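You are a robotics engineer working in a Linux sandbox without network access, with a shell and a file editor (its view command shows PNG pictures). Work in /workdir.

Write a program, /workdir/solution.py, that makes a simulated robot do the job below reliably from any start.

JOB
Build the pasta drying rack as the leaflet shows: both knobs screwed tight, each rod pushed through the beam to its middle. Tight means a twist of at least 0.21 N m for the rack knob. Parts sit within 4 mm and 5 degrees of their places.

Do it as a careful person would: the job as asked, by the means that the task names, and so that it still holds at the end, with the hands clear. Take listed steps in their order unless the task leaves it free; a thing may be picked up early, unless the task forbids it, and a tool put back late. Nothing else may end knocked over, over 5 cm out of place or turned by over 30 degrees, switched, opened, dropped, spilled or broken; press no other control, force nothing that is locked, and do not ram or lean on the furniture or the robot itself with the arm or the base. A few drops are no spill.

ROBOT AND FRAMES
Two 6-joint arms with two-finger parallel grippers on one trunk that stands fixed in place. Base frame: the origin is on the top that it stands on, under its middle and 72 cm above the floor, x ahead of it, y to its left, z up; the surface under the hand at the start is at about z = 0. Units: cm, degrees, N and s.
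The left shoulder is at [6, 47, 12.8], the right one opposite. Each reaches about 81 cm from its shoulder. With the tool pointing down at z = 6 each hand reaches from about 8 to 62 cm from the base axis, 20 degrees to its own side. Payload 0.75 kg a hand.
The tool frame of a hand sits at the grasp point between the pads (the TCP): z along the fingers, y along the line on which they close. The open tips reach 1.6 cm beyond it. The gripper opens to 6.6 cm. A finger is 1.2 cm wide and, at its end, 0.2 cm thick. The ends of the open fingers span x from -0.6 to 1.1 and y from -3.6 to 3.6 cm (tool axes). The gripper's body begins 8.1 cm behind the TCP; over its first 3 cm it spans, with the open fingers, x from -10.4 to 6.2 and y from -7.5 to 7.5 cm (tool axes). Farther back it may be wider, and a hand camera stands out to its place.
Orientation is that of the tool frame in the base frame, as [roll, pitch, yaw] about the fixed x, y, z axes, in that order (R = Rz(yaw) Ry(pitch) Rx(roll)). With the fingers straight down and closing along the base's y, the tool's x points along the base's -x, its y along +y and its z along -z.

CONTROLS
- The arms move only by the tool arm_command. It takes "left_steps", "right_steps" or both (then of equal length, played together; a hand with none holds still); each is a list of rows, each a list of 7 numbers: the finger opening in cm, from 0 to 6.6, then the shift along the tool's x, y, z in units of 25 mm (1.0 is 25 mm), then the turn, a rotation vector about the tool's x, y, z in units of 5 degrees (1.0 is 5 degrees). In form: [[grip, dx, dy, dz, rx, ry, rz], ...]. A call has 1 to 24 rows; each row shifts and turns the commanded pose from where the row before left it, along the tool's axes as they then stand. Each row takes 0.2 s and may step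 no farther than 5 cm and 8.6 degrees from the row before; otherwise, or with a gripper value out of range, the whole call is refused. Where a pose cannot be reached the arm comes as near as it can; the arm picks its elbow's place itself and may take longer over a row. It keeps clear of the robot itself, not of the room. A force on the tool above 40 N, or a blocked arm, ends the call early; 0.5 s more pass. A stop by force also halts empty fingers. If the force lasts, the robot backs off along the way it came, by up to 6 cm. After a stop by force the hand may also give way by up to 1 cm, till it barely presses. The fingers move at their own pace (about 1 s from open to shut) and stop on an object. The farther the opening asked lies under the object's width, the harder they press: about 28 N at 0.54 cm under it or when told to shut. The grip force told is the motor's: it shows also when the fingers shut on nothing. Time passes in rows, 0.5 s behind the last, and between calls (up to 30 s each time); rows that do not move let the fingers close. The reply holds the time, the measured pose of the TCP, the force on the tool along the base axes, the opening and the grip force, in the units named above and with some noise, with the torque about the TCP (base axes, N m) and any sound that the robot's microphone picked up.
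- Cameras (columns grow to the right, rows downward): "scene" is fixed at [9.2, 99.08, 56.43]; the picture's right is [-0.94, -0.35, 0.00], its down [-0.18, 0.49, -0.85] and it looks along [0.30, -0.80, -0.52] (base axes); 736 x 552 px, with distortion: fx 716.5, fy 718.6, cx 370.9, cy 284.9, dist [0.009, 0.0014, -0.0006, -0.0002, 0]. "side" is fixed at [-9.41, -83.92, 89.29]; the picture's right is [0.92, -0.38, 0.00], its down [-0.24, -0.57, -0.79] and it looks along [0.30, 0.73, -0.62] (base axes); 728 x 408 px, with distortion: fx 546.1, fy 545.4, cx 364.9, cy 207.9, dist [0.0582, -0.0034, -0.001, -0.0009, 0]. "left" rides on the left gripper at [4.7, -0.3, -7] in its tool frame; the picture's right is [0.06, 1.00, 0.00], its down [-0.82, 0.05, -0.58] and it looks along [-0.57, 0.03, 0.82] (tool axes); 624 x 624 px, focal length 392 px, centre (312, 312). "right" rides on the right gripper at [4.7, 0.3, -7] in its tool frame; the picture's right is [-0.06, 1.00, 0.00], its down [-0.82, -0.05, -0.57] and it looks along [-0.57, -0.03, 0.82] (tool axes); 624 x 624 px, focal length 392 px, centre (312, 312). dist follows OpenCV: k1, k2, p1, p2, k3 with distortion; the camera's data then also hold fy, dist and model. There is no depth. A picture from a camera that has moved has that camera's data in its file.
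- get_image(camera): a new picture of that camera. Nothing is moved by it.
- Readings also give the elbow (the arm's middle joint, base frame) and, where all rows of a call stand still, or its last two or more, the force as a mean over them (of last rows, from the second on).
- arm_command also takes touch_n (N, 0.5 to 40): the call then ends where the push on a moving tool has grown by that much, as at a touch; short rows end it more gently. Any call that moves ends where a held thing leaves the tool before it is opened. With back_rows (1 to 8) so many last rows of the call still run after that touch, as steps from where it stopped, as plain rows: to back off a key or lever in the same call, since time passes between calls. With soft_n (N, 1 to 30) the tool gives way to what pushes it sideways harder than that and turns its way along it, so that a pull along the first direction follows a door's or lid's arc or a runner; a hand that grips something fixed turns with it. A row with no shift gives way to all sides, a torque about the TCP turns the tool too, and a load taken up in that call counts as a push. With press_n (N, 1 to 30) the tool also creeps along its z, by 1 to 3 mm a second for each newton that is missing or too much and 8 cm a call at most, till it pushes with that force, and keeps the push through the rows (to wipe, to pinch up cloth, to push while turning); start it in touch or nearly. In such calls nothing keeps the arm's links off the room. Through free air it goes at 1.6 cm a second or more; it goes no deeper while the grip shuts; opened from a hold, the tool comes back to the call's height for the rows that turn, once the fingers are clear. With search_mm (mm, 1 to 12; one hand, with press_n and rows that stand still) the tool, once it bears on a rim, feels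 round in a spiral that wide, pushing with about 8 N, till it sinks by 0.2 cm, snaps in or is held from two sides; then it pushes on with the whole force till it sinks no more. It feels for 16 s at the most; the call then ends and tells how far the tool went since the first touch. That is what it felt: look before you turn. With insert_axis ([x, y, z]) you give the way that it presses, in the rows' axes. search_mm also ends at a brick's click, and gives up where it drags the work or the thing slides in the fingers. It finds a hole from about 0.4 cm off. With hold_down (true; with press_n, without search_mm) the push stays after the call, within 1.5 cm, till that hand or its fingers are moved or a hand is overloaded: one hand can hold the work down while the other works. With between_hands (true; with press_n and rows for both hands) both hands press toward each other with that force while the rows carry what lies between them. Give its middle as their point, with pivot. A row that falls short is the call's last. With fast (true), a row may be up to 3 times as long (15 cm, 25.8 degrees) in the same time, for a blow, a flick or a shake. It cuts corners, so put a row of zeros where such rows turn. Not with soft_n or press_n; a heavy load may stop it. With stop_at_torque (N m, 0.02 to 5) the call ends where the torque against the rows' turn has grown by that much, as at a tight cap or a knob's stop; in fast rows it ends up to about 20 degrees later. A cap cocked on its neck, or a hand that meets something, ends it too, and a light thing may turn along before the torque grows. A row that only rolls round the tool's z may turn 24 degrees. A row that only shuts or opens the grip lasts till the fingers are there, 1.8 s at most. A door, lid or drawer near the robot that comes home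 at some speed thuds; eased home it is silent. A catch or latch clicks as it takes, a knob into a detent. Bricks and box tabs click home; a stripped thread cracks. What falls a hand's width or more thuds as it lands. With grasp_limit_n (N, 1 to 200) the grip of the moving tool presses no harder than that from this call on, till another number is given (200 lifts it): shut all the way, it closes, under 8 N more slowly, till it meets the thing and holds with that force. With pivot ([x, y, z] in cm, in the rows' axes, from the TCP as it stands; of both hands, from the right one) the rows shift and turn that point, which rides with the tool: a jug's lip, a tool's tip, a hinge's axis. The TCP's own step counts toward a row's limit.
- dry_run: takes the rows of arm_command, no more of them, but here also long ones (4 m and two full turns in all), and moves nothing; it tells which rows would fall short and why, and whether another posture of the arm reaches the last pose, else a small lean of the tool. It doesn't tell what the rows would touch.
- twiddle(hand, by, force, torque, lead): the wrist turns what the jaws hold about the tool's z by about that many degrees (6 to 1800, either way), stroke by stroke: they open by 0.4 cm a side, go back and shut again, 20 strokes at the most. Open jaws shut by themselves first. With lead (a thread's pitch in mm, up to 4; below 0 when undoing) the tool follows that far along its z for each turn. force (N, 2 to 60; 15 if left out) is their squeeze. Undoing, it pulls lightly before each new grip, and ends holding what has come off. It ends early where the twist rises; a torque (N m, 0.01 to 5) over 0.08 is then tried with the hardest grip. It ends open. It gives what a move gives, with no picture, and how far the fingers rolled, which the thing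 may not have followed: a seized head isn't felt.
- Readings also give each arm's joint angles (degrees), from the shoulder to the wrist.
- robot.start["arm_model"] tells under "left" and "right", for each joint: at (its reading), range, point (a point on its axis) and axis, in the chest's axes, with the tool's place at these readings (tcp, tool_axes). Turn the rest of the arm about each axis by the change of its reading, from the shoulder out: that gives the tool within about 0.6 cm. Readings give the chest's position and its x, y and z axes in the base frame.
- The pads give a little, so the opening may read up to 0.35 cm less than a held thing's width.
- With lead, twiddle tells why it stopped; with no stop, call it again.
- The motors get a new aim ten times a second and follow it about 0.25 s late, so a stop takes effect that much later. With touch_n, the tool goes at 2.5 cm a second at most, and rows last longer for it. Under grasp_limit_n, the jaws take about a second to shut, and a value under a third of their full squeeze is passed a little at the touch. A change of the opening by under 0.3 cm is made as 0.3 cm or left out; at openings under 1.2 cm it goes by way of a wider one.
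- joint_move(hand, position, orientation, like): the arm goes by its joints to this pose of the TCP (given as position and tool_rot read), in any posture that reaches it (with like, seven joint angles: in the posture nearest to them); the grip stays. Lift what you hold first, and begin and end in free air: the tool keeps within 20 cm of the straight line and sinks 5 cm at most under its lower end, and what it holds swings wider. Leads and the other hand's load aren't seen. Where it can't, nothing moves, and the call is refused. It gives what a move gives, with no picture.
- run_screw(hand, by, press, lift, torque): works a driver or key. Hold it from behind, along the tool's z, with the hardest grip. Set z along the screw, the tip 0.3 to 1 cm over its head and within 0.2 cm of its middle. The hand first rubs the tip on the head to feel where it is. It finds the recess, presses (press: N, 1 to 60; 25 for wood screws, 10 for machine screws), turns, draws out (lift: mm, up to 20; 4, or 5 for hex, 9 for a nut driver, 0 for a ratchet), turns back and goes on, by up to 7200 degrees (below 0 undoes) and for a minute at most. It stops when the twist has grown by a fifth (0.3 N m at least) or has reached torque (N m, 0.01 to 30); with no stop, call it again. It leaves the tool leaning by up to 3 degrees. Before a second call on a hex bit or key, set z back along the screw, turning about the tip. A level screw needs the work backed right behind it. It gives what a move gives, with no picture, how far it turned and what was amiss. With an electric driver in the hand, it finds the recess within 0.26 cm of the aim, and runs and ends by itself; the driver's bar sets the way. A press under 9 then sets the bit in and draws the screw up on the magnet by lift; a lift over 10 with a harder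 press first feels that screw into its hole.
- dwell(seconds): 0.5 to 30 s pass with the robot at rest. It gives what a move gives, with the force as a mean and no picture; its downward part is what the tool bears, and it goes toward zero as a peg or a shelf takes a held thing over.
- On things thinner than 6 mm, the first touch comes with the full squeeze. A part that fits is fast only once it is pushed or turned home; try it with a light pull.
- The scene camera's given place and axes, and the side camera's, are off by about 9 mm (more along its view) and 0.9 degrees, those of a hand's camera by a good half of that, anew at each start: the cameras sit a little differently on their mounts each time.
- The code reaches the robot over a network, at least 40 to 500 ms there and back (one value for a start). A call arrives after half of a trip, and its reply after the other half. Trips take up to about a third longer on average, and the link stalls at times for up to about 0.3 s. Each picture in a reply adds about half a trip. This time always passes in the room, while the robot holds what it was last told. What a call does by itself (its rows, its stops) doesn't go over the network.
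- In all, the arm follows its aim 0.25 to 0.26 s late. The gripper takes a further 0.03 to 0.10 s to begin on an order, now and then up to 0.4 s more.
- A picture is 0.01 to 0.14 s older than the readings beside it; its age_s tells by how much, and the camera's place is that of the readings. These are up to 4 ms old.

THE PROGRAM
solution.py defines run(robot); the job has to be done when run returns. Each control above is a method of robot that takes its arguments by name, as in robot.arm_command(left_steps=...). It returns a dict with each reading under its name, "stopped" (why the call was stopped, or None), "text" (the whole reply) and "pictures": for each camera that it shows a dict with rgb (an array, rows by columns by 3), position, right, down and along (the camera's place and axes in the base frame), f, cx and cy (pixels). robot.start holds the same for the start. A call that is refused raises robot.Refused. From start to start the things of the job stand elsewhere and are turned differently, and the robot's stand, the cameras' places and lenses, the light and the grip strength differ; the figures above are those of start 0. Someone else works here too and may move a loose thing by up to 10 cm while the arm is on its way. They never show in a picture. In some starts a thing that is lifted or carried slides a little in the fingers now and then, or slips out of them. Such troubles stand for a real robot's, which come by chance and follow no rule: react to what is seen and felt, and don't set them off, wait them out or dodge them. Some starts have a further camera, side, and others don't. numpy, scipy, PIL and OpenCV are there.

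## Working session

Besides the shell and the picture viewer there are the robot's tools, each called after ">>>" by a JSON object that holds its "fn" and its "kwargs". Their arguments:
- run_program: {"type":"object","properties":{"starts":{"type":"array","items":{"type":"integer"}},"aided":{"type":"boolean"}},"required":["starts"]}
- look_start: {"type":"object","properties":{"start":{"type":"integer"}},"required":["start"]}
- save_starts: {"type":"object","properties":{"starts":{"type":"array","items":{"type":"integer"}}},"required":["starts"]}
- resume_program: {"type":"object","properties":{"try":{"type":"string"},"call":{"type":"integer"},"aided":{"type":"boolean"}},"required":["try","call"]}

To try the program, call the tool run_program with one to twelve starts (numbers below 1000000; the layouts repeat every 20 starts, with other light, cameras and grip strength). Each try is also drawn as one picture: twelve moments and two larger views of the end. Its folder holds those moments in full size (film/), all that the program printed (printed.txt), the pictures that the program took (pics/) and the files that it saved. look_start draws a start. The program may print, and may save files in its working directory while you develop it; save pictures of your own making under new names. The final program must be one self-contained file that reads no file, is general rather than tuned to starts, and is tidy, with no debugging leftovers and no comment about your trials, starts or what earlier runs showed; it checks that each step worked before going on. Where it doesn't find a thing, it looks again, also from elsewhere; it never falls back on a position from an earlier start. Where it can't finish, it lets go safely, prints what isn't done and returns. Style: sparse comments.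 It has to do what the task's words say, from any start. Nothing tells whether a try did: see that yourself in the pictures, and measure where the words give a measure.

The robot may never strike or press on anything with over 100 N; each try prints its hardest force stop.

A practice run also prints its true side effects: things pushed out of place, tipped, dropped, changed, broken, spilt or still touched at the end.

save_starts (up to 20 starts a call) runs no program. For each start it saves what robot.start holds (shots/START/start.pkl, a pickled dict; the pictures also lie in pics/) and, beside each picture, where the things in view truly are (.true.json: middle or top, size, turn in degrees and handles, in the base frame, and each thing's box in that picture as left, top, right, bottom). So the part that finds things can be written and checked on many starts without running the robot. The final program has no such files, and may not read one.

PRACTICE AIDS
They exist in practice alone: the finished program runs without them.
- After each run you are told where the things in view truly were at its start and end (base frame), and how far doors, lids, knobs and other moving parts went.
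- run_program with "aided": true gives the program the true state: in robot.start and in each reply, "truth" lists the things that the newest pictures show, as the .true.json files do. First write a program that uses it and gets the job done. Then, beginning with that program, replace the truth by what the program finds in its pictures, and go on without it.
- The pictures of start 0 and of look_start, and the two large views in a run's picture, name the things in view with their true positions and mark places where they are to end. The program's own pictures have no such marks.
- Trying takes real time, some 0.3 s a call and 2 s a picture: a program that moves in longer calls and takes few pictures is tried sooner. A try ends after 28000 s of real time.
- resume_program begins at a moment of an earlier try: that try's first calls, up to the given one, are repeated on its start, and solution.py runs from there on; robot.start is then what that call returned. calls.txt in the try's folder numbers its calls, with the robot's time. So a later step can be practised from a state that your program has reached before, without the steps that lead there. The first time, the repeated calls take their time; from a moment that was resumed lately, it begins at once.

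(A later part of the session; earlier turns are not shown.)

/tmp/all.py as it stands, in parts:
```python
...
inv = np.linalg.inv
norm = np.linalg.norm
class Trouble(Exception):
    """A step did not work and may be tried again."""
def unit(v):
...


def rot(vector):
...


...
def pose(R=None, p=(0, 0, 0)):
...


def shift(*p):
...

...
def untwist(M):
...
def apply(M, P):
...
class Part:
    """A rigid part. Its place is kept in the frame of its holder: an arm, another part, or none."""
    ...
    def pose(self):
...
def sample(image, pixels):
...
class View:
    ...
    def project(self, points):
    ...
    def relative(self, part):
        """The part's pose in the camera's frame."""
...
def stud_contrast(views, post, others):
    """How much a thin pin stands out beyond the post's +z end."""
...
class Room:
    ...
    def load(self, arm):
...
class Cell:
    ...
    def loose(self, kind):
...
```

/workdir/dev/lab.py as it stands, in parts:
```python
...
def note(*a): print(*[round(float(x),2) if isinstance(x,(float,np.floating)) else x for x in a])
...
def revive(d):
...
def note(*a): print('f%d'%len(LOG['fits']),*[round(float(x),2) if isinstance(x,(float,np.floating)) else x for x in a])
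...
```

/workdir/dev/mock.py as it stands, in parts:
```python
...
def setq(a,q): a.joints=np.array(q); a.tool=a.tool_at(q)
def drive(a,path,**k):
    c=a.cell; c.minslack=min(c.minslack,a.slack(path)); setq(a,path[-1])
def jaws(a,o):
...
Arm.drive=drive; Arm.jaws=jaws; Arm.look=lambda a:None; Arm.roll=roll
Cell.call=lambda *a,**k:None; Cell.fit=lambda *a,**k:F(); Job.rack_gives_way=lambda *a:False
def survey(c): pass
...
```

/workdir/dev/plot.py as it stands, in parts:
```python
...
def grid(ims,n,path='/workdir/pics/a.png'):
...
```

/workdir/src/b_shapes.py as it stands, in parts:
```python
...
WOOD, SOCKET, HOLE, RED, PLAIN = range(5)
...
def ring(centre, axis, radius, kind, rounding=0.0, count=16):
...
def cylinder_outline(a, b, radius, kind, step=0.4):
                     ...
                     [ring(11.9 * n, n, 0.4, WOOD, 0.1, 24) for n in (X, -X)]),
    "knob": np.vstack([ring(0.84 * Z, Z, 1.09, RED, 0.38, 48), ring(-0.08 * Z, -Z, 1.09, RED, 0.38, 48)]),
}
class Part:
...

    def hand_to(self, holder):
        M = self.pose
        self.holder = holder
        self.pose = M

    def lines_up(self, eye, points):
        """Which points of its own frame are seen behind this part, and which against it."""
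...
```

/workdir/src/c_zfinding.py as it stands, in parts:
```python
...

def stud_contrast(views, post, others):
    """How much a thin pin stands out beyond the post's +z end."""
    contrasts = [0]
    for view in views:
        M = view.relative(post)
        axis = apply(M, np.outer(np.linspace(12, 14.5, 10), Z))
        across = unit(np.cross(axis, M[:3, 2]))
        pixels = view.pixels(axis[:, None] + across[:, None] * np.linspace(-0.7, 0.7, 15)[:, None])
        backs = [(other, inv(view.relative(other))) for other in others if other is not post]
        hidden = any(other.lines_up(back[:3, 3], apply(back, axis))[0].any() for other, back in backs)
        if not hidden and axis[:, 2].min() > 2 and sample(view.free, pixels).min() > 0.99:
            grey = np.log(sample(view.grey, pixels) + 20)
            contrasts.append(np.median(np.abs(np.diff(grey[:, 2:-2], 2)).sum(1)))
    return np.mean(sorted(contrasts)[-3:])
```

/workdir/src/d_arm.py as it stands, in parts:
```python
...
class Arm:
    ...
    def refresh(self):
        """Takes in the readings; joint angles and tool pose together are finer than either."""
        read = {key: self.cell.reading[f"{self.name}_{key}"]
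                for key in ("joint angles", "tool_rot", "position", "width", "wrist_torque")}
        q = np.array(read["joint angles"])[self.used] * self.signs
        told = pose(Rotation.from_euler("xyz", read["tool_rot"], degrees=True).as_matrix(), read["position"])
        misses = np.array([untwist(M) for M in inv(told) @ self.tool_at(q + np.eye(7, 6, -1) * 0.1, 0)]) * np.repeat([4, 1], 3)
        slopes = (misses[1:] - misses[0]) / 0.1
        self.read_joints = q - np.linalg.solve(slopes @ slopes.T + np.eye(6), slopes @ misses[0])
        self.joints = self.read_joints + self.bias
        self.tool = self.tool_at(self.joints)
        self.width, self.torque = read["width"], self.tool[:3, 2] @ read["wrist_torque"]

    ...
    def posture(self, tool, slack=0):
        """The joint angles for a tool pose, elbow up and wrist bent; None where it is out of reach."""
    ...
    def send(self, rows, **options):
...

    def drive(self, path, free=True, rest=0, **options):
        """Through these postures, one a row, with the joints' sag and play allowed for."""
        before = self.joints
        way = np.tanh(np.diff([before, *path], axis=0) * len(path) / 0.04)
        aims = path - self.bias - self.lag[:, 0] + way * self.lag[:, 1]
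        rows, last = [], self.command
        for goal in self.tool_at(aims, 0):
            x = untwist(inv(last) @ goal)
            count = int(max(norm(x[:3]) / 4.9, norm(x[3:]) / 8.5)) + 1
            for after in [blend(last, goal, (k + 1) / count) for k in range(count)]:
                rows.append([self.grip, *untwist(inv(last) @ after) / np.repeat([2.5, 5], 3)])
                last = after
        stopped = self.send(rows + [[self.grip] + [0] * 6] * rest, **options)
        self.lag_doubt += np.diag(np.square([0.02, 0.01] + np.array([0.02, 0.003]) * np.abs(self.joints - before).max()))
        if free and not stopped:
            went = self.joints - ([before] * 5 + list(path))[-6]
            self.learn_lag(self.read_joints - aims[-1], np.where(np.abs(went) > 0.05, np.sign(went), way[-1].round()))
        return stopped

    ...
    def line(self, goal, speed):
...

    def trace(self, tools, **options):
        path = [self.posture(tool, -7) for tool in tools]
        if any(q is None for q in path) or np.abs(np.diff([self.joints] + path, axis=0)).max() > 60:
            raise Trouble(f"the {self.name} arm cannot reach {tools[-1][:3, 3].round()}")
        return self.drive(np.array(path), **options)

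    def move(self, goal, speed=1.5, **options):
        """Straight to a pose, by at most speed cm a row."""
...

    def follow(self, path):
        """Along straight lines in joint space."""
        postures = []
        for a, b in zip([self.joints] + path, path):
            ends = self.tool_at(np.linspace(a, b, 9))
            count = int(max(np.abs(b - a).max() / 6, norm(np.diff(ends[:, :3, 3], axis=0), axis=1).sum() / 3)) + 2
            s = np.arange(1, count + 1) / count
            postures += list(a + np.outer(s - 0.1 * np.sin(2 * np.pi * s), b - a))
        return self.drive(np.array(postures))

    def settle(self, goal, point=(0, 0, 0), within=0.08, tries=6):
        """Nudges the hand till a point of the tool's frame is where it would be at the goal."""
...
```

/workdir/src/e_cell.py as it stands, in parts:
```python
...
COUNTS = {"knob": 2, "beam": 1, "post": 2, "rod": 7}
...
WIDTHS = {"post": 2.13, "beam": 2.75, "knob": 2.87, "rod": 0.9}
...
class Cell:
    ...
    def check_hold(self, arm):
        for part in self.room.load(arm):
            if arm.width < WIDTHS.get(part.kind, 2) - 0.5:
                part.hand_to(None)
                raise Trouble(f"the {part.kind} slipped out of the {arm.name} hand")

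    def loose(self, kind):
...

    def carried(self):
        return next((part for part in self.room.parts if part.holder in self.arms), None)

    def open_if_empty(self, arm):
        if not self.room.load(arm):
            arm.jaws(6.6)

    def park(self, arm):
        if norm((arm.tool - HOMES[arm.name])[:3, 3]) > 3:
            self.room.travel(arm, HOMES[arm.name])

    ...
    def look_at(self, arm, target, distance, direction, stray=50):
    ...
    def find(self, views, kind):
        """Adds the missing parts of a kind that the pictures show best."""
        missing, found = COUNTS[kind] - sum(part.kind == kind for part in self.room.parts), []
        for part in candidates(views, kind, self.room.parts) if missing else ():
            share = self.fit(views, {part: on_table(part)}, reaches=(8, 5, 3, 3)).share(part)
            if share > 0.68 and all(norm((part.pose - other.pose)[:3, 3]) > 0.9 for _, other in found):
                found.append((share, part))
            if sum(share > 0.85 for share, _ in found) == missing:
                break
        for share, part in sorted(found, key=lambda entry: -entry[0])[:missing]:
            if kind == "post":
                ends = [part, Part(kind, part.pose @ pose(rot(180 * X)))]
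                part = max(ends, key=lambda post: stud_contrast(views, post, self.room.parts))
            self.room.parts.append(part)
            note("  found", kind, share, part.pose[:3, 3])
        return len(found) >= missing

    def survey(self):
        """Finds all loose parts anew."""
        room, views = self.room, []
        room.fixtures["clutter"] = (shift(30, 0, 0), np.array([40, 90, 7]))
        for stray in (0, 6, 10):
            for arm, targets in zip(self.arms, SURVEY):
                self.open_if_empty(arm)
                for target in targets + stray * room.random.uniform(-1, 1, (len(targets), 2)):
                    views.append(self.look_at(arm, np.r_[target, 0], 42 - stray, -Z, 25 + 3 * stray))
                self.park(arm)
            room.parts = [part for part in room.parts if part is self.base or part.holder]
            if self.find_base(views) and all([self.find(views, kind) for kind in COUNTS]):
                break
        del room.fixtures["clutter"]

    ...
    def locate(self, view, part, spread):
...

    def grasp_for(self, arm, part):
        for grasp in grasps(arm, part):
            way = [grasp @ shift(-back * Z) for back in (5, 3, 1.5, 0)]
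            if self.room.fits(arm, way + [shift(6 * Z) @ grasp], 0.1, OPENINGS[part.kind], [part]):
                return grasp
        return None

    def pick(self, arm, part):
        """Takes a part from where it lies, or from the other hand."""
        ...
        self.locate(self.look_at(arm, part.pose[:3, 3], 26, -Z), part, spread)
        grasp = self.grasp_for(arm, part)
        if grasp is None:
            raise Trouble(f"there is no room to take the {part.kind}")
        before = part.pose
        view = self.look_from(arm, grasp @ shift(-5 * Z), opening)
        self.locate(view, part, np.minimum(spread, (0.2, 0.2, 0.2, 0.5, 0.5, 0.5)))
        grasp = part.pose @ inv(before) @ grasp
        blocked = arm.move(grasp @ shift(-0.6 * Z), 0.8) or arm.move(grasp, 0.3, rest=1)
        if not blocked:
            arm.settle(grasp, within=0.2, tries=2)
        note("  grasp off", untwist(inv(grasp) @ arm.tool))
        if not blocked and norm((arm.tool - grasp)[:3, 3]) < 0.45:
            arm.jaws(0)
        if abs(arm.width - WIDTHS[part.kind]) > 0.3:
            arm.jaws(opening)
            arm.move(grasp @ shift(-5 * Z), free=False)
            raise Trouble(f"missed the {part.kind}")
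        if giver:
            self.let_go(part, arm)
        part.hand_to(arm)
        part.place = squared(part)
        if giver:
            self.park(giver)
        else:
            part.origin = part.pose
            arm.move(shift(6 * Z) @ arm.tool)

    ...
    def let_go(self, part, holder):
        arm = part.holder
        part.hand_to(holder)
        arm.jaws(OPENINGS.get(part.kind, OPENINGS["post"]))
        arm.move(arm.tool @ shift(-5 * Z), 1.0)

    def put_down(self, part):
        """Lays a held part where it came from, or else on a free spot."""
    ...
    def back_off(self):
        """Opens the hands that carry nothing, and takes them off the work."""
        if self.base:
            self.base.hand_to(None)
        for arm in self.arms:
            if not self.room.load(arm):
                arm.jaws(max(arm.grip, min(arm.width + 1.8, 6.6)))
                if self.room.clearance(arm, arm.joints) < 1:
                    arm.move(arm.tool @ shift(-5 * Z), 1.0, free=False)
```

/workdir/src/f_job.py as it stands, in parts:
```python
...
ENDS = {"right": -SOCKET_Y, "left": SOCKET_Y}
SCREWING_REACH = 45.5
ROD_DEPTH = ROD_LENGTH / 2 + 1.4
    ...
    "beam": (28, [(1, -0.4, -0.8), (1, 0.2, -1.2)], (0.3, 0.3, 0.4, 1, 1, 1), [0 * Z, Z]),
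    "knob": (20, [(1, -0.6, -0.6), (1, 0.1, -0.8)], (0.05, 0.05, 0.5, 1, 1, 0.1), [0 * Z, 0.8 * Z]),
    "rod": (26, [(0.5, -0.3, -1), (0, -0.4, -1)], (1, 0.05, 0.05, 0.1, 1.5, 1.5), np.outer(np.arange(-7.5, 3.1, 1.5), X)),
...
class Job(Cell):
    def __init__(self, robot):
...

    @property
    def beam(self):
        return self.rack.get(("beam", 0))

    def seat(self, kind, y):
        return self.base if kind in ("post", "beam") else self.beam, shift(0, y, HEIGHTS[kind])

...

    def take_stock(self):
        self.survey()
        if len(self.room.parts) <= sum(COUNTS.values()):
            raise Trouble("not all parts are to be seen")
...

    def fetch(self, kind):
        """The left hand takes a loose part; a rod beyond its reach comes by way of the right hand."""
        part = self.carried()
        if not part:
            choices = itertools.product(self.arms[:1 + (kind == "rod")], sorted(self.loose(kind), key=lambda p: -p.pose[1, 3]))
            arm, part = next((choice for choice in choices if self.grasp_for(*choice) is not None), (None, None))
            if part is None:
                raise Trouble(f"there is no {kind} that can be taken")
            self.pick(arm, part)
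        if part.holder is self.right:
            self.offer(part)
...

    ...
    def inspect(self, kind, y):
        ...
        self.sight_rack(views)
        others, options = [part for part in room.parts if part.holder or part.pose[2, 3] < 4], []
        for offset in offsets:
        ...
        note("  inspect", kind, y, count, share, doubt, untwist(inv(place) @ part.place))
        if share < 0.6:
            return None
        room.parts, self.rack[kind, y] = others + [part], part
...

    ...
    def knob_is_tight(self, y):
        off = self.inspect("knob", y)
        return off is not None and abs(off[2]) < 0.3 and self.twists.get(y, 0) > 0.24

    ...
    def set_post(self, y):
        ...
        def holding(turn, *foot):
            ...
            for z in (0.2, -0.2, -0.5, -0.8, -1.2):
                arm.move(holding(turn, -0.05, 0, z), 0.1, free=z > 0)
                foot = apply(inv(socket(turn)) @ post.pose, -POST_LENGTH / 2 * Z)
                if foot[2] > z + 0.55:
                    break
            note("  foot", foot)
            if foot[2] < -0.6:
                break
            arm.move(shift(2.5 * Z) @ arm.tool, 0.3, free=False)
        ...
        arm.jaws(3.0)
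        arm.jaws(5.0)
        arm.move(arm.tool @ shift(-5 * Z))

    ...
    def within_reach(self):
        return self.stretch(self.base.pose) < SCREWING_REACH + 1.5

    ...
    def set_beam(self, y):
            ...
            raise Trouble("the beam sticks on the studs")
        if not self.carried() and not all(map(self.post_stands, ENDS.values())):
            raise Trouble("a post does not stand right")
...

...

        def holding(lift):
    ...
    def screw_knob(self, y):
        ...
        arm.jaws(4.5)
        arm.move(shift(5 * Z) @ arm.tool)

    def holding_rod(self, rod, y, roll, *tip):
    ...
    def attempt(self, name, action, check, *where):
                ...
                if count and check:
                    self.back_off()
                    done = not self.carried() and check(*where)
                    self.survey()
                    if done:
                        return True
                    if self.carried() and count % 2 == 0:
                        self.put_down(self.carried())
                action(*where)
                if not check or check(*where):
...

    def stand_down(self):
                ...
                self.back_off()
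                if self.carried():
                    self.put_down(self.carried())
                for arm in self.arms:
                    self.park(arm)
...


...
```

>>> {"fn": "resume_program", "kwargs": {"try": "038_start1", "call": 99, "aided": true}}

```text
start 1: the program crashed; ended at 276 s after 3 calls; force stops 0; side effects: none; picture: runs/039_start1/film.png
truly, at the start (base frame, cm): drying rack base middle [36.1, 35.0, 1.3], turned -92.0 degrees; drilled beam middle [47.6, 35.5, 1.4], turned -92.0 degrees; rack post middle [26.9, 62.8, 1.1], turned -79.0 degrees; rack post middle [35.0, 54.2, 1.1], turned -90.0 degrees; drying rod middle [36.7, 9.4, 1.7], turned -100.0 degrees; drying rod middle [35.3, 5.6, 1.7], turned -100.0 degrees; drying rod middle [35.1, 1.6, 1.7], turned -100.0 degrees; drying rod middle [34.8, -2.4, 1.7], turned -100.0 degrees; drying rod middle [33.4, -6.2, 1.7], turned -100.0 degrees; drying rod middle [32.9, -10.2, 1.7], turned -100.0 degrees; drying rod middle [31.7, -14.0, 1.7], turned -100.0 degrees; rack knob middle [21.5, 41.0, 1.2], turned -57.0 degrees; rack knob middle [19.3, 26.6, 1.2], turned 83.0 degrees; pasta press stand middle [36.0, -41.0, 5.5], turned -90.0 degrees; spindle holder middle [36.0, -58.0, 1.8], turned -90.0 degrees; press handle middle [23.0, -45.0, 1.0], turned -90.0 degrees
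truly, at the end (base frame, cm): drying rack base middle [36.1, 35.0, 1.3], turned -92.0 degrees; drilled beam middle [47.6, 35.5, 1.4], turned -92.0 degrees; rack post middle [26.9, 62.8, 1.1], turned -79.0 degrees; rack post middle [35.0, 54.2, 1.1], turned -90.0 degrees; drying rod middle [36.7, 9.4, 1.7], turned -100.0 degrees; drying rod middle [35.3, 5.6, 1.7], turned -100.0 degrees; drying rod middle [35.1, 1.6, 1.7], turned -100.0 degrees; drying rod middle [34.8, -2.4, 1.7], turned -100.0 degrees; drying rod middle [33.4, -6.2, 1.7], turned -100.0 degrees; drying rod middle [32.9, -10.2, 1.7], turned -100.0 degrees; drying rod middle [31.7, -14.0, 1.7], turned -100.0 degrees; rack knob middle [21.5, 41.0, 1.2], turned -57.0 degrees; rack knob middle [19.3, 26.6, 1.2], turned 83.0 degrees; press barrel middle [32.0, -24.5, 4.8], turned -90.0 degrees; bronze pasta die middle [23.5, -24.0, 0.8], turned 0.0 degrees; press piston middle [23.0, -32.0, 1.3], turned 0.0 degrees
Traceback (most recent call last):
  File "solution.py", line 5, in run
    try: c.set_post(-14.)
         ~~~~~~~~~~^^^^^^
  File "/tmp/all.py", line 1236, in set_post
    post = self.fetch("post")
  File "/tmp/all.py", line 1154, in fetch
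    self.pick(arm, part)
    ~~~~~~~~~^^^^^^^^^^^
  File "/tmp/all.py", line 1028, in pick
    self.locate(self.look_at(arm, part.pose[:3, 3], 26, -Z), part, spread)
                ~~~~~~~~~~~~^^^^^^^^^^^^^^^^^^^^^^^^^^^^^^^
  File "/tmp/all.py", line 907, in look_at
    return self.look_from(arm, self.room.vantage(arm, target, distance, direction, stray))
           ~~~~~~~~~~~~~~^^^^^^^^^^^^^^^^^^^^^^^^^^^^^^^^^^^^^^^^^^^^^^^^^^^^^^^^^^^^^^^^^
  File "/tmp/all.py", line 904, in look_from
    return arm.look()
           ~~~~~~~~^^
  File "/workdir/dev/lab.py", line 91, in logged
    v=look(a); v.index=len(LOG['views']); d=keep(v); d['call']=c.robot.n; d['truth']=c.robot.last.get('truth'); d['mount']=a.mount; LOG['views'].append(d); return v
  File "/tmp/all.py", line 529, in look
    return View(self, self.cell.picture(self.name))
                      ~~~~~~~~~~~~~~~~~^^^^^^^^^^^
  File "/tmp/all.py", line 878, in picture
    return self.robot.get_image(camera=camera)["pictures"][camera]
           ~~~~~~~~~~~~~~~~~~~~^^^^^^^^^^^^^^^
  File "/workdir/dev/lab.py", line 12, in f
    with open('trace.txt','a') as f: print(s.n,name[:3],h[0],len(kw.get(h+'_steps',())),out['t'],out[h+'_position'],out[h+'_joint angles'],'F',out[h+'_force'],'w',out[h+'_width'],out[h+'_grasp_force'],a and a.lag[:,0].round(1),file=f)
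                                                                                        ~~~^^^^^
KeyError: 't'
```

```bash
cd /workdir; d=$(ls -d runs/*_start1 | tail -1); echo $d; tail -22 $d/trace.txt | cut -c1-190; python dev/f.py 038_start10 4 0.5 25 26 31 35:0 35:1 35:2 35:3 35:4
```

```text
runs/039_start1
100 arm l 8 274.4 [26.15, 64.69, 19.41] [-39.4, -7.5, 0.0, 106.2, -2.5, 95.3, -5.5] F [0.2, -0.8, 1.4] w 6.61 0.0 [ 0.2  0.5  0.4 -0.  -0.1  0.2]
101 dwe l 0 275.7 [26.13, 64.72, 19.36] [-39.4, -7.4, 0.0, 106.3, -2.7, 95.3, -5.3] F [-0.4, -0.2, 0.8] w 6.61 0.1 [ 0.4  0.3  0.3 -0.1  0.3  0.4]
```

View /workdir/pics/a.png

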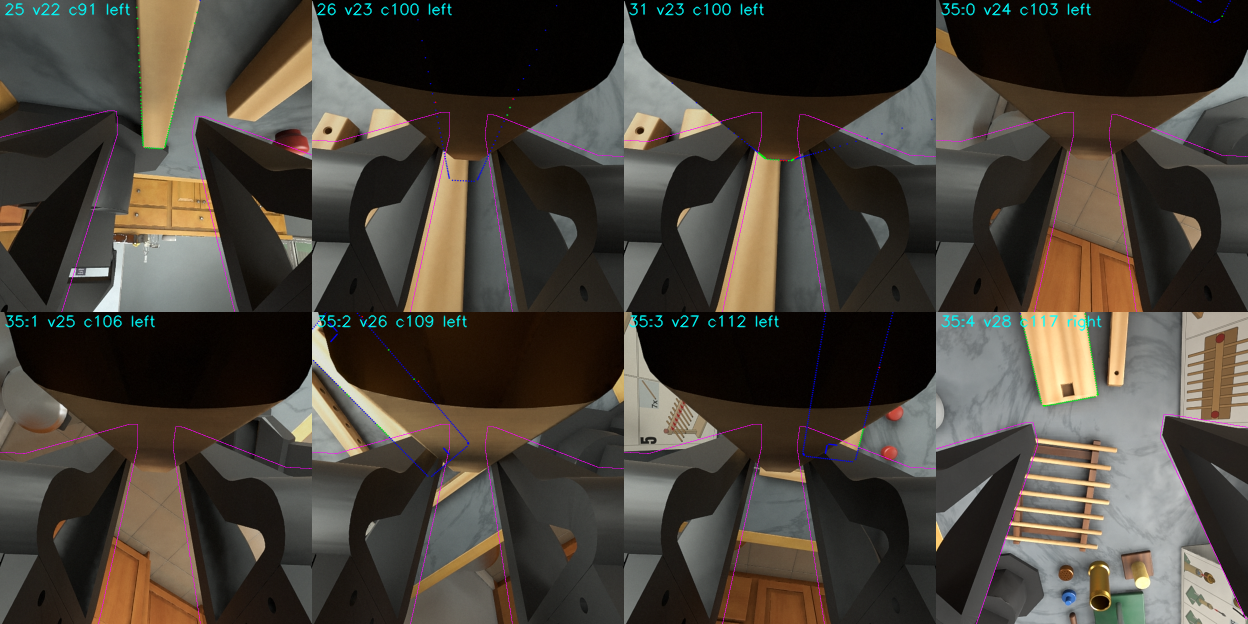

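```bash
cd /workdir; python - <<'E'
f='dev/lab.py'; s=open(f).read()
s=s.replace("            with open('trace.txt','a') as f: print(s.n,name[:3]","            if name=='get_image': return out\n            with open('trace.txt','a') as f: print(s.n,name[:3]")
s=s.replace("d['truth']=c.robot.last.get('truth')","d['truth']=(c.robot.last or {}).get('truth')")
open(f,'w').write(s)
E
grep checkpoint runs/038_start10/printed.txt; sed -n '88,101p' runs/038_start10/calls.txt | tr '\n' ';'; python - <<'E'
import pickle
for s in (10,):
    import sys; sys.path.insert(0,'/workdir/dev')
    from lab import *
    D=pickle.load(open(f'runs/038_start{s}/views.pkl','rb'))
    for i in range(21,30): print(i,D[i]['call'],D[i]['width'],D[i]['tool'][:3,3],D[i]['tool'][:3,2],[(t['centre'],t['yaw'],t['tilt']) for t in D[i]['truth'] if 'post' in t['name']])
E
```

```text
== checkpoint c0 call 61 t 144.6
== checkpoint c1 call 83 t 184.1
== checkpoint c2 call 229 t 448.4
== checkpoint c3 call 271 t 521.7
== checkpoint c4 call 328 t 627.6
== checkpoint c5 call 439 t 825.8
88 194.4 s arm_command;89 196.9 s arm_command;90 198.0 s dwell;91 198.1 s get_image;92 199.9 s arm_command;93 201.3 s arm_command;94 202.5 s arm_command;95 204.1 s arm_command;96 209.6 s arm_command;97 215.0 s arm_command;98 216.8 s arm_command;99 218.1 s arm_command;100 218.1 s get_image;101 223.2 s arm_command;21 86 6.61 [27.25 40.35 18.46] [-0.27  0.1  -0.96] [([27.0, 41.3, 1.1], -82.0, 90), ([34.3, 34.4, 1.1], -90.0, 90)]
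22 91 4.2 [24.04 40.72  6.12] [-0.58 -0.08 -0.81] [([27.0, 41.3, 1.1], -82.0, 90), ([34.3, 34.4, 1.1], -90.0, 90)]
23 100 2.13 [25.72  5.61 13.79] [ 0.05 -0.81 -0.58] [([25.6, 6.6, 19.7], -178.0, 15), ([34.3, 34.4, 1.1], -90.0, 90)]
24 103 2.13 [38.86 51.77 33.46] [ 0.1  -0.27 -0.96] [([40.1, 49.3, 38.8], -158.0, 22), ([34.3, 34.4, 1.1], -90.0, 90)]
25 106 2.13 [18.92 50.69 33.84] [ 0.17 -0.19 -0.97] [([20.6, 48.6, 38.9], -145.0, 23), ([34.3, 34.4, 1.1], -90.0, 90)]
26 109 2.13 [21.65 23.72 32.86] [-0.21 -0.21 -0.95] [([19.6, 21.5, 38.1], 139.0, 22), ([34.3, 34.4, 1.1], -90.0, 90)]
27 112 2.13 [41.55 22.61 33.24] [ 0.04 -0.29 -0.96] [([41.8, 19.8, 38.6], -173.0, 22), ([34.3, 34.4, 1.1], -90.0, 90)]
28 117 6.61 [35.35 -7.06 33.34] [ 0.04  0.32 -0.95] [([19.7, 56.3, 34.1], 89.0, 40), ([34.3, 34.4, 1.1], -90.0, 90)]
29 120 6.61 [ 28.37 -23.82  33.3 ] [-0.06  0.28 -0.96] [([19.7, 56.3, 34.0], 89.0, 40), ([34.3, 34.4, 1.1], -90.0, 90)]
```

>>> {"fn": "resume_program", "kwargs": {"try": "038_start1", "call": 99, "aided": true}}

```text
start 1: the program ran to its end; ended at 360 s after 37 calls; force stops 0; side effects: none; picture: runs/040_start1/film.png
truly, at the start (base frame, cm): drying rack base middle [36.1, 35.0, 1.3], turned -92.0 degrees; drilled beam middle [47.6, 35.5, 1.4], turned -92.0 degrees; rack post middle [26.9, 62.8, 1.1], turned -79.0 degrees; rack post middle [35.0, 54.2, 1.1], turned -90.0 degrees; drying rod middle [36.7, 9.4, 1.7], turned -100.0 degrees; drying rod middle [35.3, 5.6, 1.7], turned -100.0 degrees; drying rod middle [35.1, 1.6, 1.7], turned -100.0 degrees; drying rod middle [34.8, -2.4, 1.7], turned -100.0 degrees; drying rod middle [33.4, -6.2, 1.7], turned -100.0 degrees; drying rod middle [32.9, -10.2, 1.7], turned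 -100.0 degrees; drying rod middle [31.7, -14.0, 1.7], turned -100.0 degrees; rack knob middle [21.5, 41.0, 1.2], turned -57.0 degrees; rack knob middle [19.3, 26.6, 1.2], turned 83.0 degrees; pasta press stand middle [36.0, -41.0, 5.5], turned -90.0 degrees; spindle holder middle [36.0, -58.0, 1.8], turned -90.0 degrees; press handle middle [23.0, -45.0, 1.0], turned -90.0 degrees
truly, at the end (base frame, cm): drying rack base middle [36.2, 35.6, 1.3], turned -92.0 degrees; drilled beam middle [47.6, 35.5, 1.4], turned -92.0 degrees; rack post middle [42.2, 17.7, 3.3], turned -31.0 degrees; rack post middle [35.0, 54.2, 1.1], turned -90.0 degrees; drying rod middle [36.7, 9.3, 1.7], turned -100.0 degrees; drying rod middle [35.3, 5.6, 1.7], turned -100.0 degrees; drying rod middle [35.1, 1.6, 1.7], turned -100.0 degrees; drying rod middle [34.8, -2.4, 1.7], turned -100.0 degrees; drying rod middle [33.4, -6.2, 1.7], turned -100.0 degrees; drying rod middle [32.9, -10.2, 1.7], turned -100.0 degrees; drying rod middle [31.7, -14.0, 1.7], turned -100.0 degrees; rack knob middle [21.5, 41.0, 1.2], turned -57.0 degrees; rack knob middle [19.3, 26.6, 1.2], turned 83.0 degrees; press barrel middle [32.0, -24.5, 4.8], turned -90.0 degrees; bronze pasta die middle [23.5, -24.0, 0.8], turned 0.0 degrees; press piston middle [23.0, -32.0, 1.3], turned 0.0 degrees
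f1   locate post 1.0 115 [ 0.08 -0.04 -0.02]
f2   locate post 1.0 74 [-0.    0.04  0.01]
f2   grasp off [-0.17  0.09 -0.09 -0.03 -0.35 -0.1 ]
f3   in hand post 0 0.98 48 [-0.04 -0.07 -0.24  0.9   0.36 -0.45]
f4   in hand post 0 1.0 48 [-0.   -0.07  0.08  0.93  0.09 -0.45]
f5   in hand post 0 0.9 43 [ 0.14 -0.05 -0.06  0.69  1.84 -0.35]
f6   rack 1.0 101 [-0.03 -0.01  0.02 -0.01  0.    0.02]
f6   stop left True 2.6 9 [2.99 1.22 2.56]
f6   stop left True 4.5 19 [-4.16 -1.52 -2.44]
f6   foot [-0.66 -1.83 -3.69]
```

```bash
cd /workdir; tail -22 runs/040_start1/trace.txt | cut -c1-190
```

```text
112 arm l 5 292.5 [27.86, 64.13, 8.42] [-55.6, -22.0, 0.0, 149.9, 48.4, 34.0, -75.9] F [1.4, 0.9, -5.0] w 2.13 31.6 [-0.4  0.6  0.2 -0.  -0.4 -0.4]
113 arm l 24 298.3 [35.38, 38.83, 12.03] [-9.3, -14.6, 0.0, 138.4, 53.1, 53.5, 27.4] F [-3.7, -0.2, -0.8] w 2.13 30.9 [-0.   0.3  0.5  0.1  0.2  0. ]
114 arm l 8 300.7 [31.05, 28.76, 13.05] [6.0, -9.9, 0.0, 136.7, 60.9, 63.0, 62.8] F [-1.4, 0.2, -0.2] w 2.13 30.6 [-0.   0.3  0.5  0.1  0.2  0. ]
115 arm l 3 302.1 [30.56, 28.66, 13.06] [6.0, -10.1, 0.0, 137.2, 61.1, 63.8, 63.2] F [3.3, -0.1, -0.5] w 2.13 31.4 [-0.1  0.4  0.3  0.3 -0.5  0.2]
117 arm l 9 305.1 [40.7, 28.31, 13.18] [4.6, 7.3, 0.0, 116.2, 59.7, 67.1, 66.5] F [-4.6, 0.0, -0.9] w 2.13 31.1 [-0.2  0.4  0.5  0.2 -0.5  0. ]
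119 arm l 9 308.1 [36.48, 20.32, 13.09] [19.6, 2.6, 0.0, 123.3, 68.1, 53.7, 68.7] F [4.5, 0.9, 6.3] w 2.13 31.3 [ 0.   0.7  0.7  0.1 -0.2  0.5]
121 arm l 8 311.1 [36.06, 21.91, 12.45] [15.6, 2.9, 0.0, 127.5, 74.3, 56.6, 58.6] F [-1.1, 3.7, 31.0] w 2.17 31.1 [ 0.7  0.2 -0.6  0.2  0.  -0. ]
122 arm l 8 313.4 [36.18, 22.7, 10.73] [14.9, 4.6, 0.0, 128.0, 72.8, 55.7, 58.5] F [0.1, 7.2, 29.5] w 2.13 31.3 [ 0.8 -1.2 -1.2 -1.1  0.8  0.3]
123 arm l 5 315.2 [36.04, 23.1, 9.89] [14.5, 5.2, 0.0, 128.3, 71.5, 55.3, 58.4] F [3.5, 9.2, 29.8] w 2.17 30.8 [ 1.5 -1.6 -1.3 -1.9  0.9  0.8]
124 arm l 4 316.8 [36.08, 23.05, 9.83] [14.7, 5.5, 0.0, 128.0, 71.3, 55.4, 58.8] F [-0.4, 9.5, 30.1] w 2.17 31.4 [ 2.3 -1.7 -1.2 -2.   0.8  1.2]
125 arm l 9 319.4 [36.01, 22.7, 9.58] [15.3, 5.8, 0.0, 128.4, 72.7, 54.6, 58.6] F [2.3, 10.9, 31.1] w 2.2 30.9 [ 2.8 -1.7 -1.3 -2.   0.8  1.5]
126 arm l 8 321.8 [32.28, 20.98, 6.49] [20.2, 9.0, 0.0, 130.2, 70.7, 54.5, 58.7] F [8.2, 2.2, 29.9] w 2.13 31.4 [ 2.8 -1.7 -1.3 -2.   0.8  1.5]
127 arm l 24 327.4 [29.66, 20.22, 5.0] [23.1, 10.4, 0.0, 131.9, 70.2, 54.9, 59.5] F [-0.2, 3.3, 17.8] w 2.1 30.8 [ 2.8 -1.7 -1.3 -2.   0.8  1.5]
128 arm l 19 331.9 [29.69, 20.27, 5.01] [22.9, 10.5, 0.0, 131.8, 70.1, 55.1, 59.3] F [-3.2, -1.7, 7.0] w 2.1 31.2 [ 2.8 -1.7 -1.3 -2.   0.8  1.5]
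129 arm l 24 337.5 [29.77, 20.27, 5.03] [23.1, 10.2, 0.0, 131.9, 70.0, 54.4, 59.8] F [-4.5, -2.7, 9.1] w 2.1 31.1 [ 2.8 -1.7 -1.3 -2.   0.8  1.5]
130 arm l 24 343.1 [32.23, 21.97, 5.14] [19.3, 9.8, 0.0, 131.3, 69.7, 53.0, 58.3] F [-1.9, 1.0, 0.2] w 2.1 31.0 [ 2.8 -1.7 -1.3 -2.   0.8  1.5]
131 arm l 23 348.5 [33.89, 22.55, 5.92] [17.3, 9.3, 0.0, 130.6, 71.0, 52.7, 56.4] F [0.8, -1.6, -2.6] w 2.1 30.9 [ 2.8 -1.7 -1.3 -2.   0.8  1.5]
132 arm l 24 354.1 [33.9, 22.71, 5.54] [17.1, 9.8, 0.0, 130.8, 71.1, 52.5, 55.9] F [-0.4, -1.6, -3.3] w 2.1 30.5 [ 2.8 -1.7 -1.3 -2.   0.8  1.5]
133 arm l 3 355.4 [33.99, 22.75, 5.64] [17.0, 9.8, 0.0, 130.6, 71.1, 52.6, 55.9] F [0.1, -1.0, -3.9] w 2.1 30.9 [ 2.8 -1.7 -1.3 -2.   0.8  1.5]
134 arm l 1 356.6 [34.11, 22.83, 5.69] [16.8, 9.7, 0.0, 130.6, 71.2, 52.6, 55.9] F [1.4, -0.6, -2.9] w 3.01 0.1 [ 2.8 -1.7 -1.3 -2.   0.8  1.5]
135 arm l 1 357.8 [34.17, 22.78, 5.76] [16.8, 9.7, 0.0, 130.6, 71.6, 52.6, 55.7] F [1.1, -0.3, -1.8] w 5.0 0.1 [ 2.8 -1.7 -1.3 -2.   0.8  1.5]
136 arm l 4 359.4 [33.01, 27.2, 6.38] [10.3, 5.6, 0.0, 132.0, 60.3, 57.6, 60.8] F [-0.1, -0.7, -3.8] w 5.0 0.0 [ 2.8 -1.7 -1.3 -2.   0.8  1.5]
```

```bash
cd /workdir; cat > dev/t26.py <<'E'
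import sys; sys.path.insert(0,'/workdir/dev')
from lab import *
from plot import grid
ims=[]
for s in (1,2,3,5,7,8,10,11):
    run=f'runs/038_start{s}'; D=pickle.load(open(run+'/views.pkl','rb')); c,n=pickle.load(open(run+'/c1.pkl','rb')); n0=pickle.load(open(run+'/c0.pkl','rb'))[1]
    V=[revive(d) for d in D if n0<d['call']<=n]; close=[revive(d) for d in D if d['call']>n][:2]
    T=[t for t in D[0]['truth'] if 'post' in t['name']] or [t for d in D[:20] for t in d['truth'] or [] if 'post' in t['name']]
    for k,p in enumerate(sorted(c.loose('post'),key=lambda p:-p.pose[1,3])):
        q=Part('post',p.pose@pose(rot(180*X)))
        print(s,p.pose[:2,3],p.pose[:2,2],*[np.array([stud_contrast([v],x,c.room.parts) for v in V[:4]+close[:2*(k==0)]]) for x in (p,q)])
        if s in(1,10):
          for v in V[:2]+close[:1]:
            for x in (p,q):
                u=v.project(apply(x.pose,12.5*Z)); M=np.array([[2,0,80-2*u[0]],[0,2,80-2*u[1]]])
                ims.append(cv2.warpAffine(v.rgb[:,:,::-1],M,(160,160),flags=cv2.INTER_CUBIC))
grid(ims,6)
E
python dev/t26.py
```

```text
1 [23.79 62.81] [-0.98 -0.2 ] [0.   0.07 0.   0.   0.   0.  ] [0.   0.   0.   0.   0.76 0.  ]
1 [32.   54.65] [1.   0.02] [0.5 0.  0.  0. ] [0.03 0.03 0.   0.  ]
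2 [31.41 42.18] [ 1.   -0.08] [0.41 0.64 0.   0.62 0.55 0.  ] [0.   0.03 0.05 0.   0.   0.  ]
2 [27.05 33.54] [ 1.   -0.09] [0.44 0.   0.   0.51] [0.   0.02 0.02 0.02]
3 [35.77 43.99] [ 0.99 -0.15] [0.3  0.46 0.   0.   0.49 0.  ] [0.   0.03 0.04 0.   0.   0.  ]
3 [26.06 32.88] [0.99 0.13] [0.25 0.   0.   0.31] [0.   0.03 0.03 0.  ]
5 [41.71 49.42] [ 0.98 -0.18] [0.53 0.   0.   0.   0.72 0.  ] [0.02 0.02 0.   0.   0.   0.  ]
5 [32.23 37.77] [1. 0.] [0.43 0.46 0.   0.66] [0.   0.02 0.   0.01]
7 [33.12 40.48] [ 1.   -0.02] [0.54 0.71 0.   0.91 0.86 0.  ] [0.02 0.03 0.03 0.   0.   0.  ]
7 [31.97 33.98] [1.   0.01] [0.73 0.   0.   1.04] [0.   0.01 0.02 0.  ]
8 [42.12 49.56] [1.   0.03] [0.53 0.   0.   0.   0.   0.  ] [0.03 0.04 0.03 0.   0.07 0.  ]
8 [30.41 45.03] [1.   0.05] [0.37 0.49 0.   0.37] [0.02 0.02 0.   0.  ]
10 [24.91 40.78] [0.99 0.15] [0.48 0.5  0.   0.45 0.61 0.  ] [0.   0.05 0.05 0.   0.   0.  ]
10 [32.28 34.23] [1. 0.] [0.32 0.55 0.   0.48] [0.   0.02 0.02 0.  ]
11 [34.37 43.45] [0.98 0.22] [0.62 0.7  0.   0.68 0.8  0.  ] [0.   0.03 0.   0.   0.   0.  ]
11 [26.08 33.63] [ 1.   -0.06] [0.46 0.   0.   0.  ] [0.   0.02 0.03 0.02]
```

View /workdir/pics/a.png

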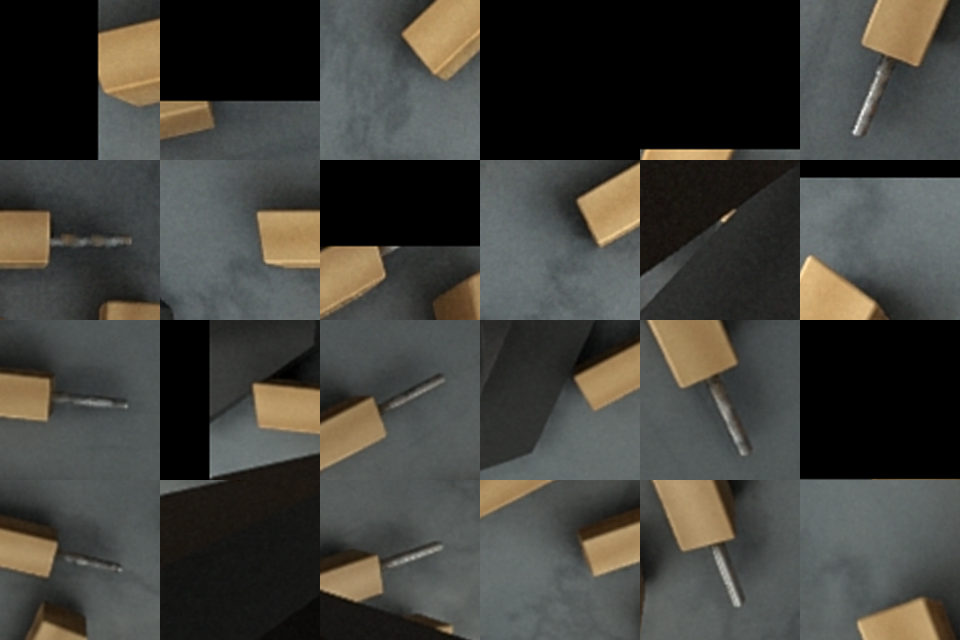

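```bash
cd /workdir; cat > dev/ed.py <<'E'
def sub(f,a,b):
    f='/workdir/src/'+f if '/' not in f else f
    s=open(f).read(); assert s.count(a)==1,(f,s.count(a),a); open(f,'w').write(s.replace(a,b))
def cut(f,a,b,new):
    f='/workdir/src/'+f; s=open(f).read(); i=s.index(a); j=s.index(b,i) if b else len(s); open(f,'w').write(s[:i]+new+s[j:])
E
cd dev; python - <<'E'
from ed import *
cut('c_zfinding.py','def stud_contrast',None,'''def stud_evidence(views, post, others):
    """Above zero where the pictures show the stud at the post's +z end, below zero for the other end."""
    evidence = 0
    for view, end in itertools.product(views, (1, -1)):
        M = view.relative(post)
        axis = apply(M, np.outer(np.linspace(12, 14.5, 10), end * Z))
        across = unit(np.cross(axis, M[:3, 2]))
        pixels = view.pixels(axis[:, None] + across[:, None] * np.linspace(-0.7, 0.7, 15)[:, None])
        backs = [(other, inv(view.relative(other))) for other in others if other is not post]
        hidden = any(other.lines_up(back[:3, 3], apply(back, axis))[0].any() for other, back in backs)
        if not hidden and axis[:, 2].min() > 2 and sample(view.free, pixels).min() > 0.99:
            grey = np.log(sample(view.grey, pixels) + 20)
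            evidence += end * (min(np.median(np.abs(np.diff(grey[:, 2:-2], 2)).sum(1)), 0.45) - 0.15)
    return evidence
''')
sub('e_cell.py','''            if kind == "post":
                ends = [part, Part(kind, part.pose @ pose(rot(180 * X)))]
                part = max(ends, key=lambda post: stud_contrast(views, post, self.room.parts))
''','''            if kind == "post" and stud_evidence(views, part, self.room.parts) < 0:
                part.pose = part.pose @ pose(rot(180 * X))
''')
sub('e_cell.py','''        self.locate(self.look_at(arm, part.pose[:3, 3], 26, -Z), part, spread)
''','''        view = self.look_at(arm, part.pose[:3, 3], 26, -Z)
        self.locate(view, part, spread)
        if part.kind == "post":
            self.find_stud(arm, part, [view])
''')
sub('e_cell.py','''    def grasp_for(self''','''    def find_stud(self, arm, post, views):
        for end in (1, -1, 0):
            evidence = stud_evidence(views, post, self.room.parts)
            note("  stud", evidence)
            if abs(evidence) > 0.2:
                post.pose = post.pose @ pose(rot(180 * X * (evidence < 0)))
                return
            views.append(self.look_at(arm, apply(post.pose, 12 * end * Z), 24, -Z))
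        raise Trouble("cannot tell the post's ends apart")

    def grasp_for(self''')
cut('e_cell.py','        blocked = arm.move(grasp @','        if giver:\n            self.let_go','''        arm.move(grasp @ shift(-0.6 * Z), 0.8)
        arm.move(grasp, 0.3, rest=1)
        arm.settle(grasp, within=0.2, tries=2)
        note("  grasp off", untwist(inv(grasp) @ arm.tool), "t", self.reading["t"])
        if norm((arm.tool - grasp)[:3, 3]) < 0.45:
            arm.jaws(0)
        if abs(arm.width - WIDTHS[part.kind]) > 0.3:
            raise Trouble(f"missed the {part.kind}")
''')
sub('e_cell.py','''        arm.move(arm.tool @ shift(-5 * Z), 1.0)
''','''        arm.withdraw()
''')
sub('e_cell.py','''                    arm.move(arm.tool @ shift(-5 * Z), 1.0, free=False)
''','''                    arm.withdraw()
''')
sub('e_cell.py','''                part.hand_to(None)
                raise''','''                part.hand_to(None)
                note("  SLIP", part.kind, "t", self.reading["t"], part.pose[:3, 3])
                raise''')
sub('d_arm.py','"width", "wrist_torque")}','"width", "force", "wrist_torque")}')
sub('d_arm.py','''        self.width, self.torque = read["width"], self.tool[:3, 2] @ read["wrist_torque"]''','''        self.width, self.force, self.torque = read["width"], norm(read["force"]), self.tool[:3, 2] @ read["wrist_torque"]''')
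sub('d_arm.py','''        stopped = self.send(rows + [[self.grip] + [0] * 6] * rest, **options)
''','''        stopped = self.send(rows + [[self.grip] + [0] * 6] * rest) or self.force > 24
''')
sub('d_arm.py','def drive(self, path, free=True, rest=0, **options):','def drive(self, path, free=True, rest=0):')
sub('d_arm.py','''    def trace(self, tools, **options):
''','''    def trace(self, tools, free=True, rest=0):
        """Through these poses. A way meant to be free is taken back if something blocks it."""
''')
sub('d_arm.py','''        return self.drive(np.array(path), **options)
''','''        before = self.joints
        blocked = self.drive(np.array(path), free, rest)
        if blocked and free:
            note("  blocked", self.force, untwist(inv(tools[-1]) @ self.tool))
            self.drive(np.linspace(self.joints, before, 6)[1:], False)
            raise Trouble(f"something blocks the {self.name} hand")
        return blocked
''')
sub('d_arm.py','''    def follow(self, path):''','''    def withdraw(self):
        """Back along the fingers, as far as the reach allows."""
        tools = list(itertools.takewhile(lambda tool: self.posture(tool, -3) is not None, self.line(self.tool @ shift(-5 * Z), 0.9)))
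        if tools:
            self.trace(tools, False)

    def follow(self, path):''')
sub('b_shapes.py','''ring(-0.08 * Z, -Z, 1.09, RED, 0.38, 48)]),''','''ring(-0.08 * Z, -Z, 1.09, RED, 0.38, 48),
                       cylinder_outline(-0.08 * Z, 0.84 * Z, 1.47, RED, 0.2)]),''')
f='f_job.py'
sub(f,'''        arm.jaws(5.0)
        arm.move(arm.tool @ shift(-5 * Z))''','''        arm.jaws(5.0)
        arm.withdraw()''')
sub(f,'''        arm.move(shift(5 * Z) @ arm.tool)
''','''        arm.withdraw()
''')
sub(f,'''        arm.move(arm.tool @ shift(-5 * Z), 1.0)
''','''        arm.withdraw()
''')
sub(f,"SCREWING_REACH = 45.5","SCREWING_REACH = 44.5")
sub(f,"SCREWING_REACH + 1.5","SCREWING_REACH + 1.2")
sub(f,"        if share < 0.6:\n            return None","        if share < (0.35 if kind == \"knob\" else 0.6):\n            return None")
sub(f,"abs(off[2]) < 0.3 and self.twists","off[2] < 0.25 and self.twists")
sub(f,'''    "knob": (20, [(1, -0.6, -0.6), (1, 0.1, -0.8)],''','''    "knob": (20, [(0.8, -0.7, -0.9), (1, 0.1, -1)],''')
sub(f,'''                    self.back_off()
                    done = not self.carried() and check(*where)
                    self.survey()
                    if done:
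                        return True
                    if self.carried() and count % 2 == 0:
                        self.put_down(self.carried())
''','''                    self.back_off()
                    self.survey()
                    if check(*where):
                        return True
                    if self.missing():
                        self.survey()
''')
sub(f,'''                if self.carried():
                    self.put_down(self.carried())
''','')
sub(f,'if len(self.room.parts) <= sum(COUNTS.values()):','if self.missing():')
sub(f,'if not self.carried() and not all(map','if not all(map')
cut(f,'        part = self.carried()','        if part.holder is self.right','''        choices = itertools.product(self.arms[:1 + (kind == "rod")], sorted(self.loose(kind), key=lambda p: -p.pose[1, 3]))
        arm, part = next((choice for choice in choices if self.grasp_for(*choice) is not None), (None, None))
        if part is None:
            raise Trouble(f"there is no {kind} that can be taken")
        self.pick(arm, part)
''')
sub(f,'''                arm.move(holding(turn, -0.05, 0, z), 0.1, free=z > 0)
''','''                blocked = arm.move(holding(turn, -0.05, 0, z), 0.1, free=False)
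''')
sub(f,"if foot[2] > z + 0.55:","if blocked or foot[2] > z + 0.55:")
sub(f,"            if foot[2] < -0.6:\n","            if foot[2] < -0.6 and not blocked:\n")
f='e_cell.py'
cut(f,'    def carried(self)','    def park','''    def missing(self):
        return sum(COUNTS.values()) - sum(part is not self.base and not part.ghost for part in self.room.parts)

''')
sub(f,"self.open_if_empty(arm)","arm.jaws(6.6)")
sub(f,'''        """Opens the hands that carry nothing, and takes them off the work."""''','''        """Empties the hands and takes them off the work."""''')
sub(f,'''                    arm.withdraw()
''','''                    arm.withdraw()
        for arm in self.arms:
            for part in self.room.load(arm):
                self.put_down(part)
''')
sub('b_shapes.py','''    def hand_to(self''','''    @property
    def ghost(self):
        """Last known in mid-air, with nothing to hold it."""
        return not self.holder and self.place[2, 3] > 6

    def hand_to(self''')
sub('f_job.py',"[part for part in room.parts if part.holder or part.pose[2, 3] < 4]","[part for part in room.parts if not part.ghost]")
E
cd ..; sed -i "s/Cell.call=lambda/Cell.find_stud=lambda *a:None; Cell.call=lambda/; s/def drive(a,path,\*\*k)/def drive(a,path,*x,**k)/" dev/mock.py; sed -i "s/'w',out\[h+'_width'\]/'w',out[h+'_width']/" dev/lab.py
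(python dev/mock.py 0 1 2 3 4 5 6 7 8 9 > /tmp/m1.txt 2>&1 &); python dev/mock.py 10 11 12 13 14 15 16 17 18 19 > /tmp/m2.txt 2>&1; sleep 15; cat /tmp/m1.txt /tmp/m2.txt | cut -c1-150; python - <<'E'
import sys; sys.path.insert(0,'/workdir/dev')
from lab import *
for s,a,b in ((10,340,375),(10,735,765),(11,690,790),(7,670,705)):
    D=pickle.load(open(f'runs/038_start{s}/views.pkl','rb')); last=None
    for d in D:
        if a<d['call']<b:
            x=[(t['name'][-4:],t['centre'],t['yaw'],t['tilt']) for t in d['truth'] or [] if ('beam' if a<400 else 'knob') in t['name'] and abs(t['centre'][2]-26.5)>.2]
            if x and x!=last: print(s,d['call'],x); last=x
E
```

```text
0 8s slack 2 s[0. 5. 0.] 4.6 -90 H H H
1 8s slack 5
2 10s slack 0 s[ 0. 16.  0.] 3.4 -90 H H H H H
3 9s slack 3 s[ 0.  16.5  0. ] 1.5 -90 H H H H H
4 9s slack 2 s[ 0. 15.  0.] 2.1 -90 H H H H H
5 10s slack 1 s[0. 7. 0.] 4.2 -90 H H H H
6 8s slack 2 s[0. 4. 0.] 3.5 -90 H H H
7 9s slack 1 s[ 0. 12.  0.] 2.1 -90 H H H H
8 7s slack 1 s[0.  3.5 0. ] 2.0 -90 H H
9 9s slack 3 s[ 0.  10.5  0. ] 3.2 -90 H H H H H
10 11s slack 4 s[ 0.  10.5  0. ] 2.1 -90 H H H H
11 10s slack 3 s[ 0. 13.  0.] 4.3 -90 H H H H
12 11s slack 1 s[0. 4. 0.] 2.3 -90 H H H
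13 9s slack 3 s[ 0.  12.5  0. ] 2.6 -90 H H H H H
14 8s slack 1 s[0.  7.5 0. ] 1.7 -90 H H H
15 8s slack 4 s[0. 7. 0.] 6.9 -90 H H H H
16 8s slack 3 s[ 0. 15.  0.] 2.2 -90 H H H H H
17 8s slack 3 s[ 0. 11.  0.] 3.6 -90 H H H H
18 9s slack 3
19 12s slack 4 s[ 0.  13.5  0. ] 4.7 -90 H H H H H
10 341 [('beam', [42.5, 15.0, 1.4], -99.0, 0)]
10 361 [('beam', [40.2, 27.3, 1.4], -91.0, 180)]
10 738 [('knob', [22.6, 54.1, 25.0], 98.0, 20)]
10 741 [('knob', [17.1, 22.2, 25.3], 23.0, 21)]
10 744 [('knob', [39.2, 19.1, 25.1], 18.0, 22)]
10 752 [('knob', [46.5, 35.1, 1.2], 36.0, 0)]
11 696 [('knob', [30.8, 10.0, 29.7], -142.0, 1)]
11 699 [('knob', [30.8, 9.8, 29.7], -52.0, 1)]
11 702 [('knob', [38.3, 50.7, 33.7], 19.0, 17)]
11 705 [('knob', [18.6, 50.0, 33.6], 35.0, 16)]
11 708 [('knob', [19.9, 23.5, 32.8], -61.0, 17)]
11 711 [('knob', [41.2, 21.5, 33.0], -32.0, 17)]
11 716 [('knob', [23.9, 56.2, 28.9], -135.0, 1)]
11 719 [('knob', [23.9, 56.2, 28.8], -135.0, 1)]
11 723 [('knob', [37.2, 46.8, 26.9], 165.0, 18)]
11 726 [('knob', [23.0, 49.7, 27.2], 159.0, 18)]
11 729 [('knob', [16.9, 14.8, 27.4], 116.0, 17)]
11 736 [('knob', [24.0, 56.3, 28.4], -135.0, 2)]
11 743 [('knob', [33.7, 54.5, 22.7], -151.0, 19)]
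11 746 [('knob', [26.6, 50.5, 22.9], -127.0, 19)]
11 750 [('knob', [24.3, 20.2, 22.5], 32.0, 28)]
11 754 [('knob', [37.3, 21.1, 22.0], -135.0, 21)]
11 758 [('knob', [24.1, 56.2, 28.2], -135.0, 4)]
11 765 [('knob', [30.8, 9.8, 29.0], -141.0, 4)]
11 768 [('knob', [30.6, 9.7, 28.9], -52.0, 3)]
11 776 [('knob', [48.6, 44.6, 1.2], 18.0, 0)]
7 673 [('knob', [17.2, 50.0, 32.7], -144.0, 20)]
7 676 [('knob', [20.6, 24.1, 32.2], 120.0, 18)]
7 679 [('knob', [41.2, 22.3, 32.5], 144.0, 18)]
7 684 [('knob', [25.0, 55.7, 29.2], 37.0, 3)]
7 695 [('knob', [11.0, 56.1, -70.5], -89.0, 90)]
```

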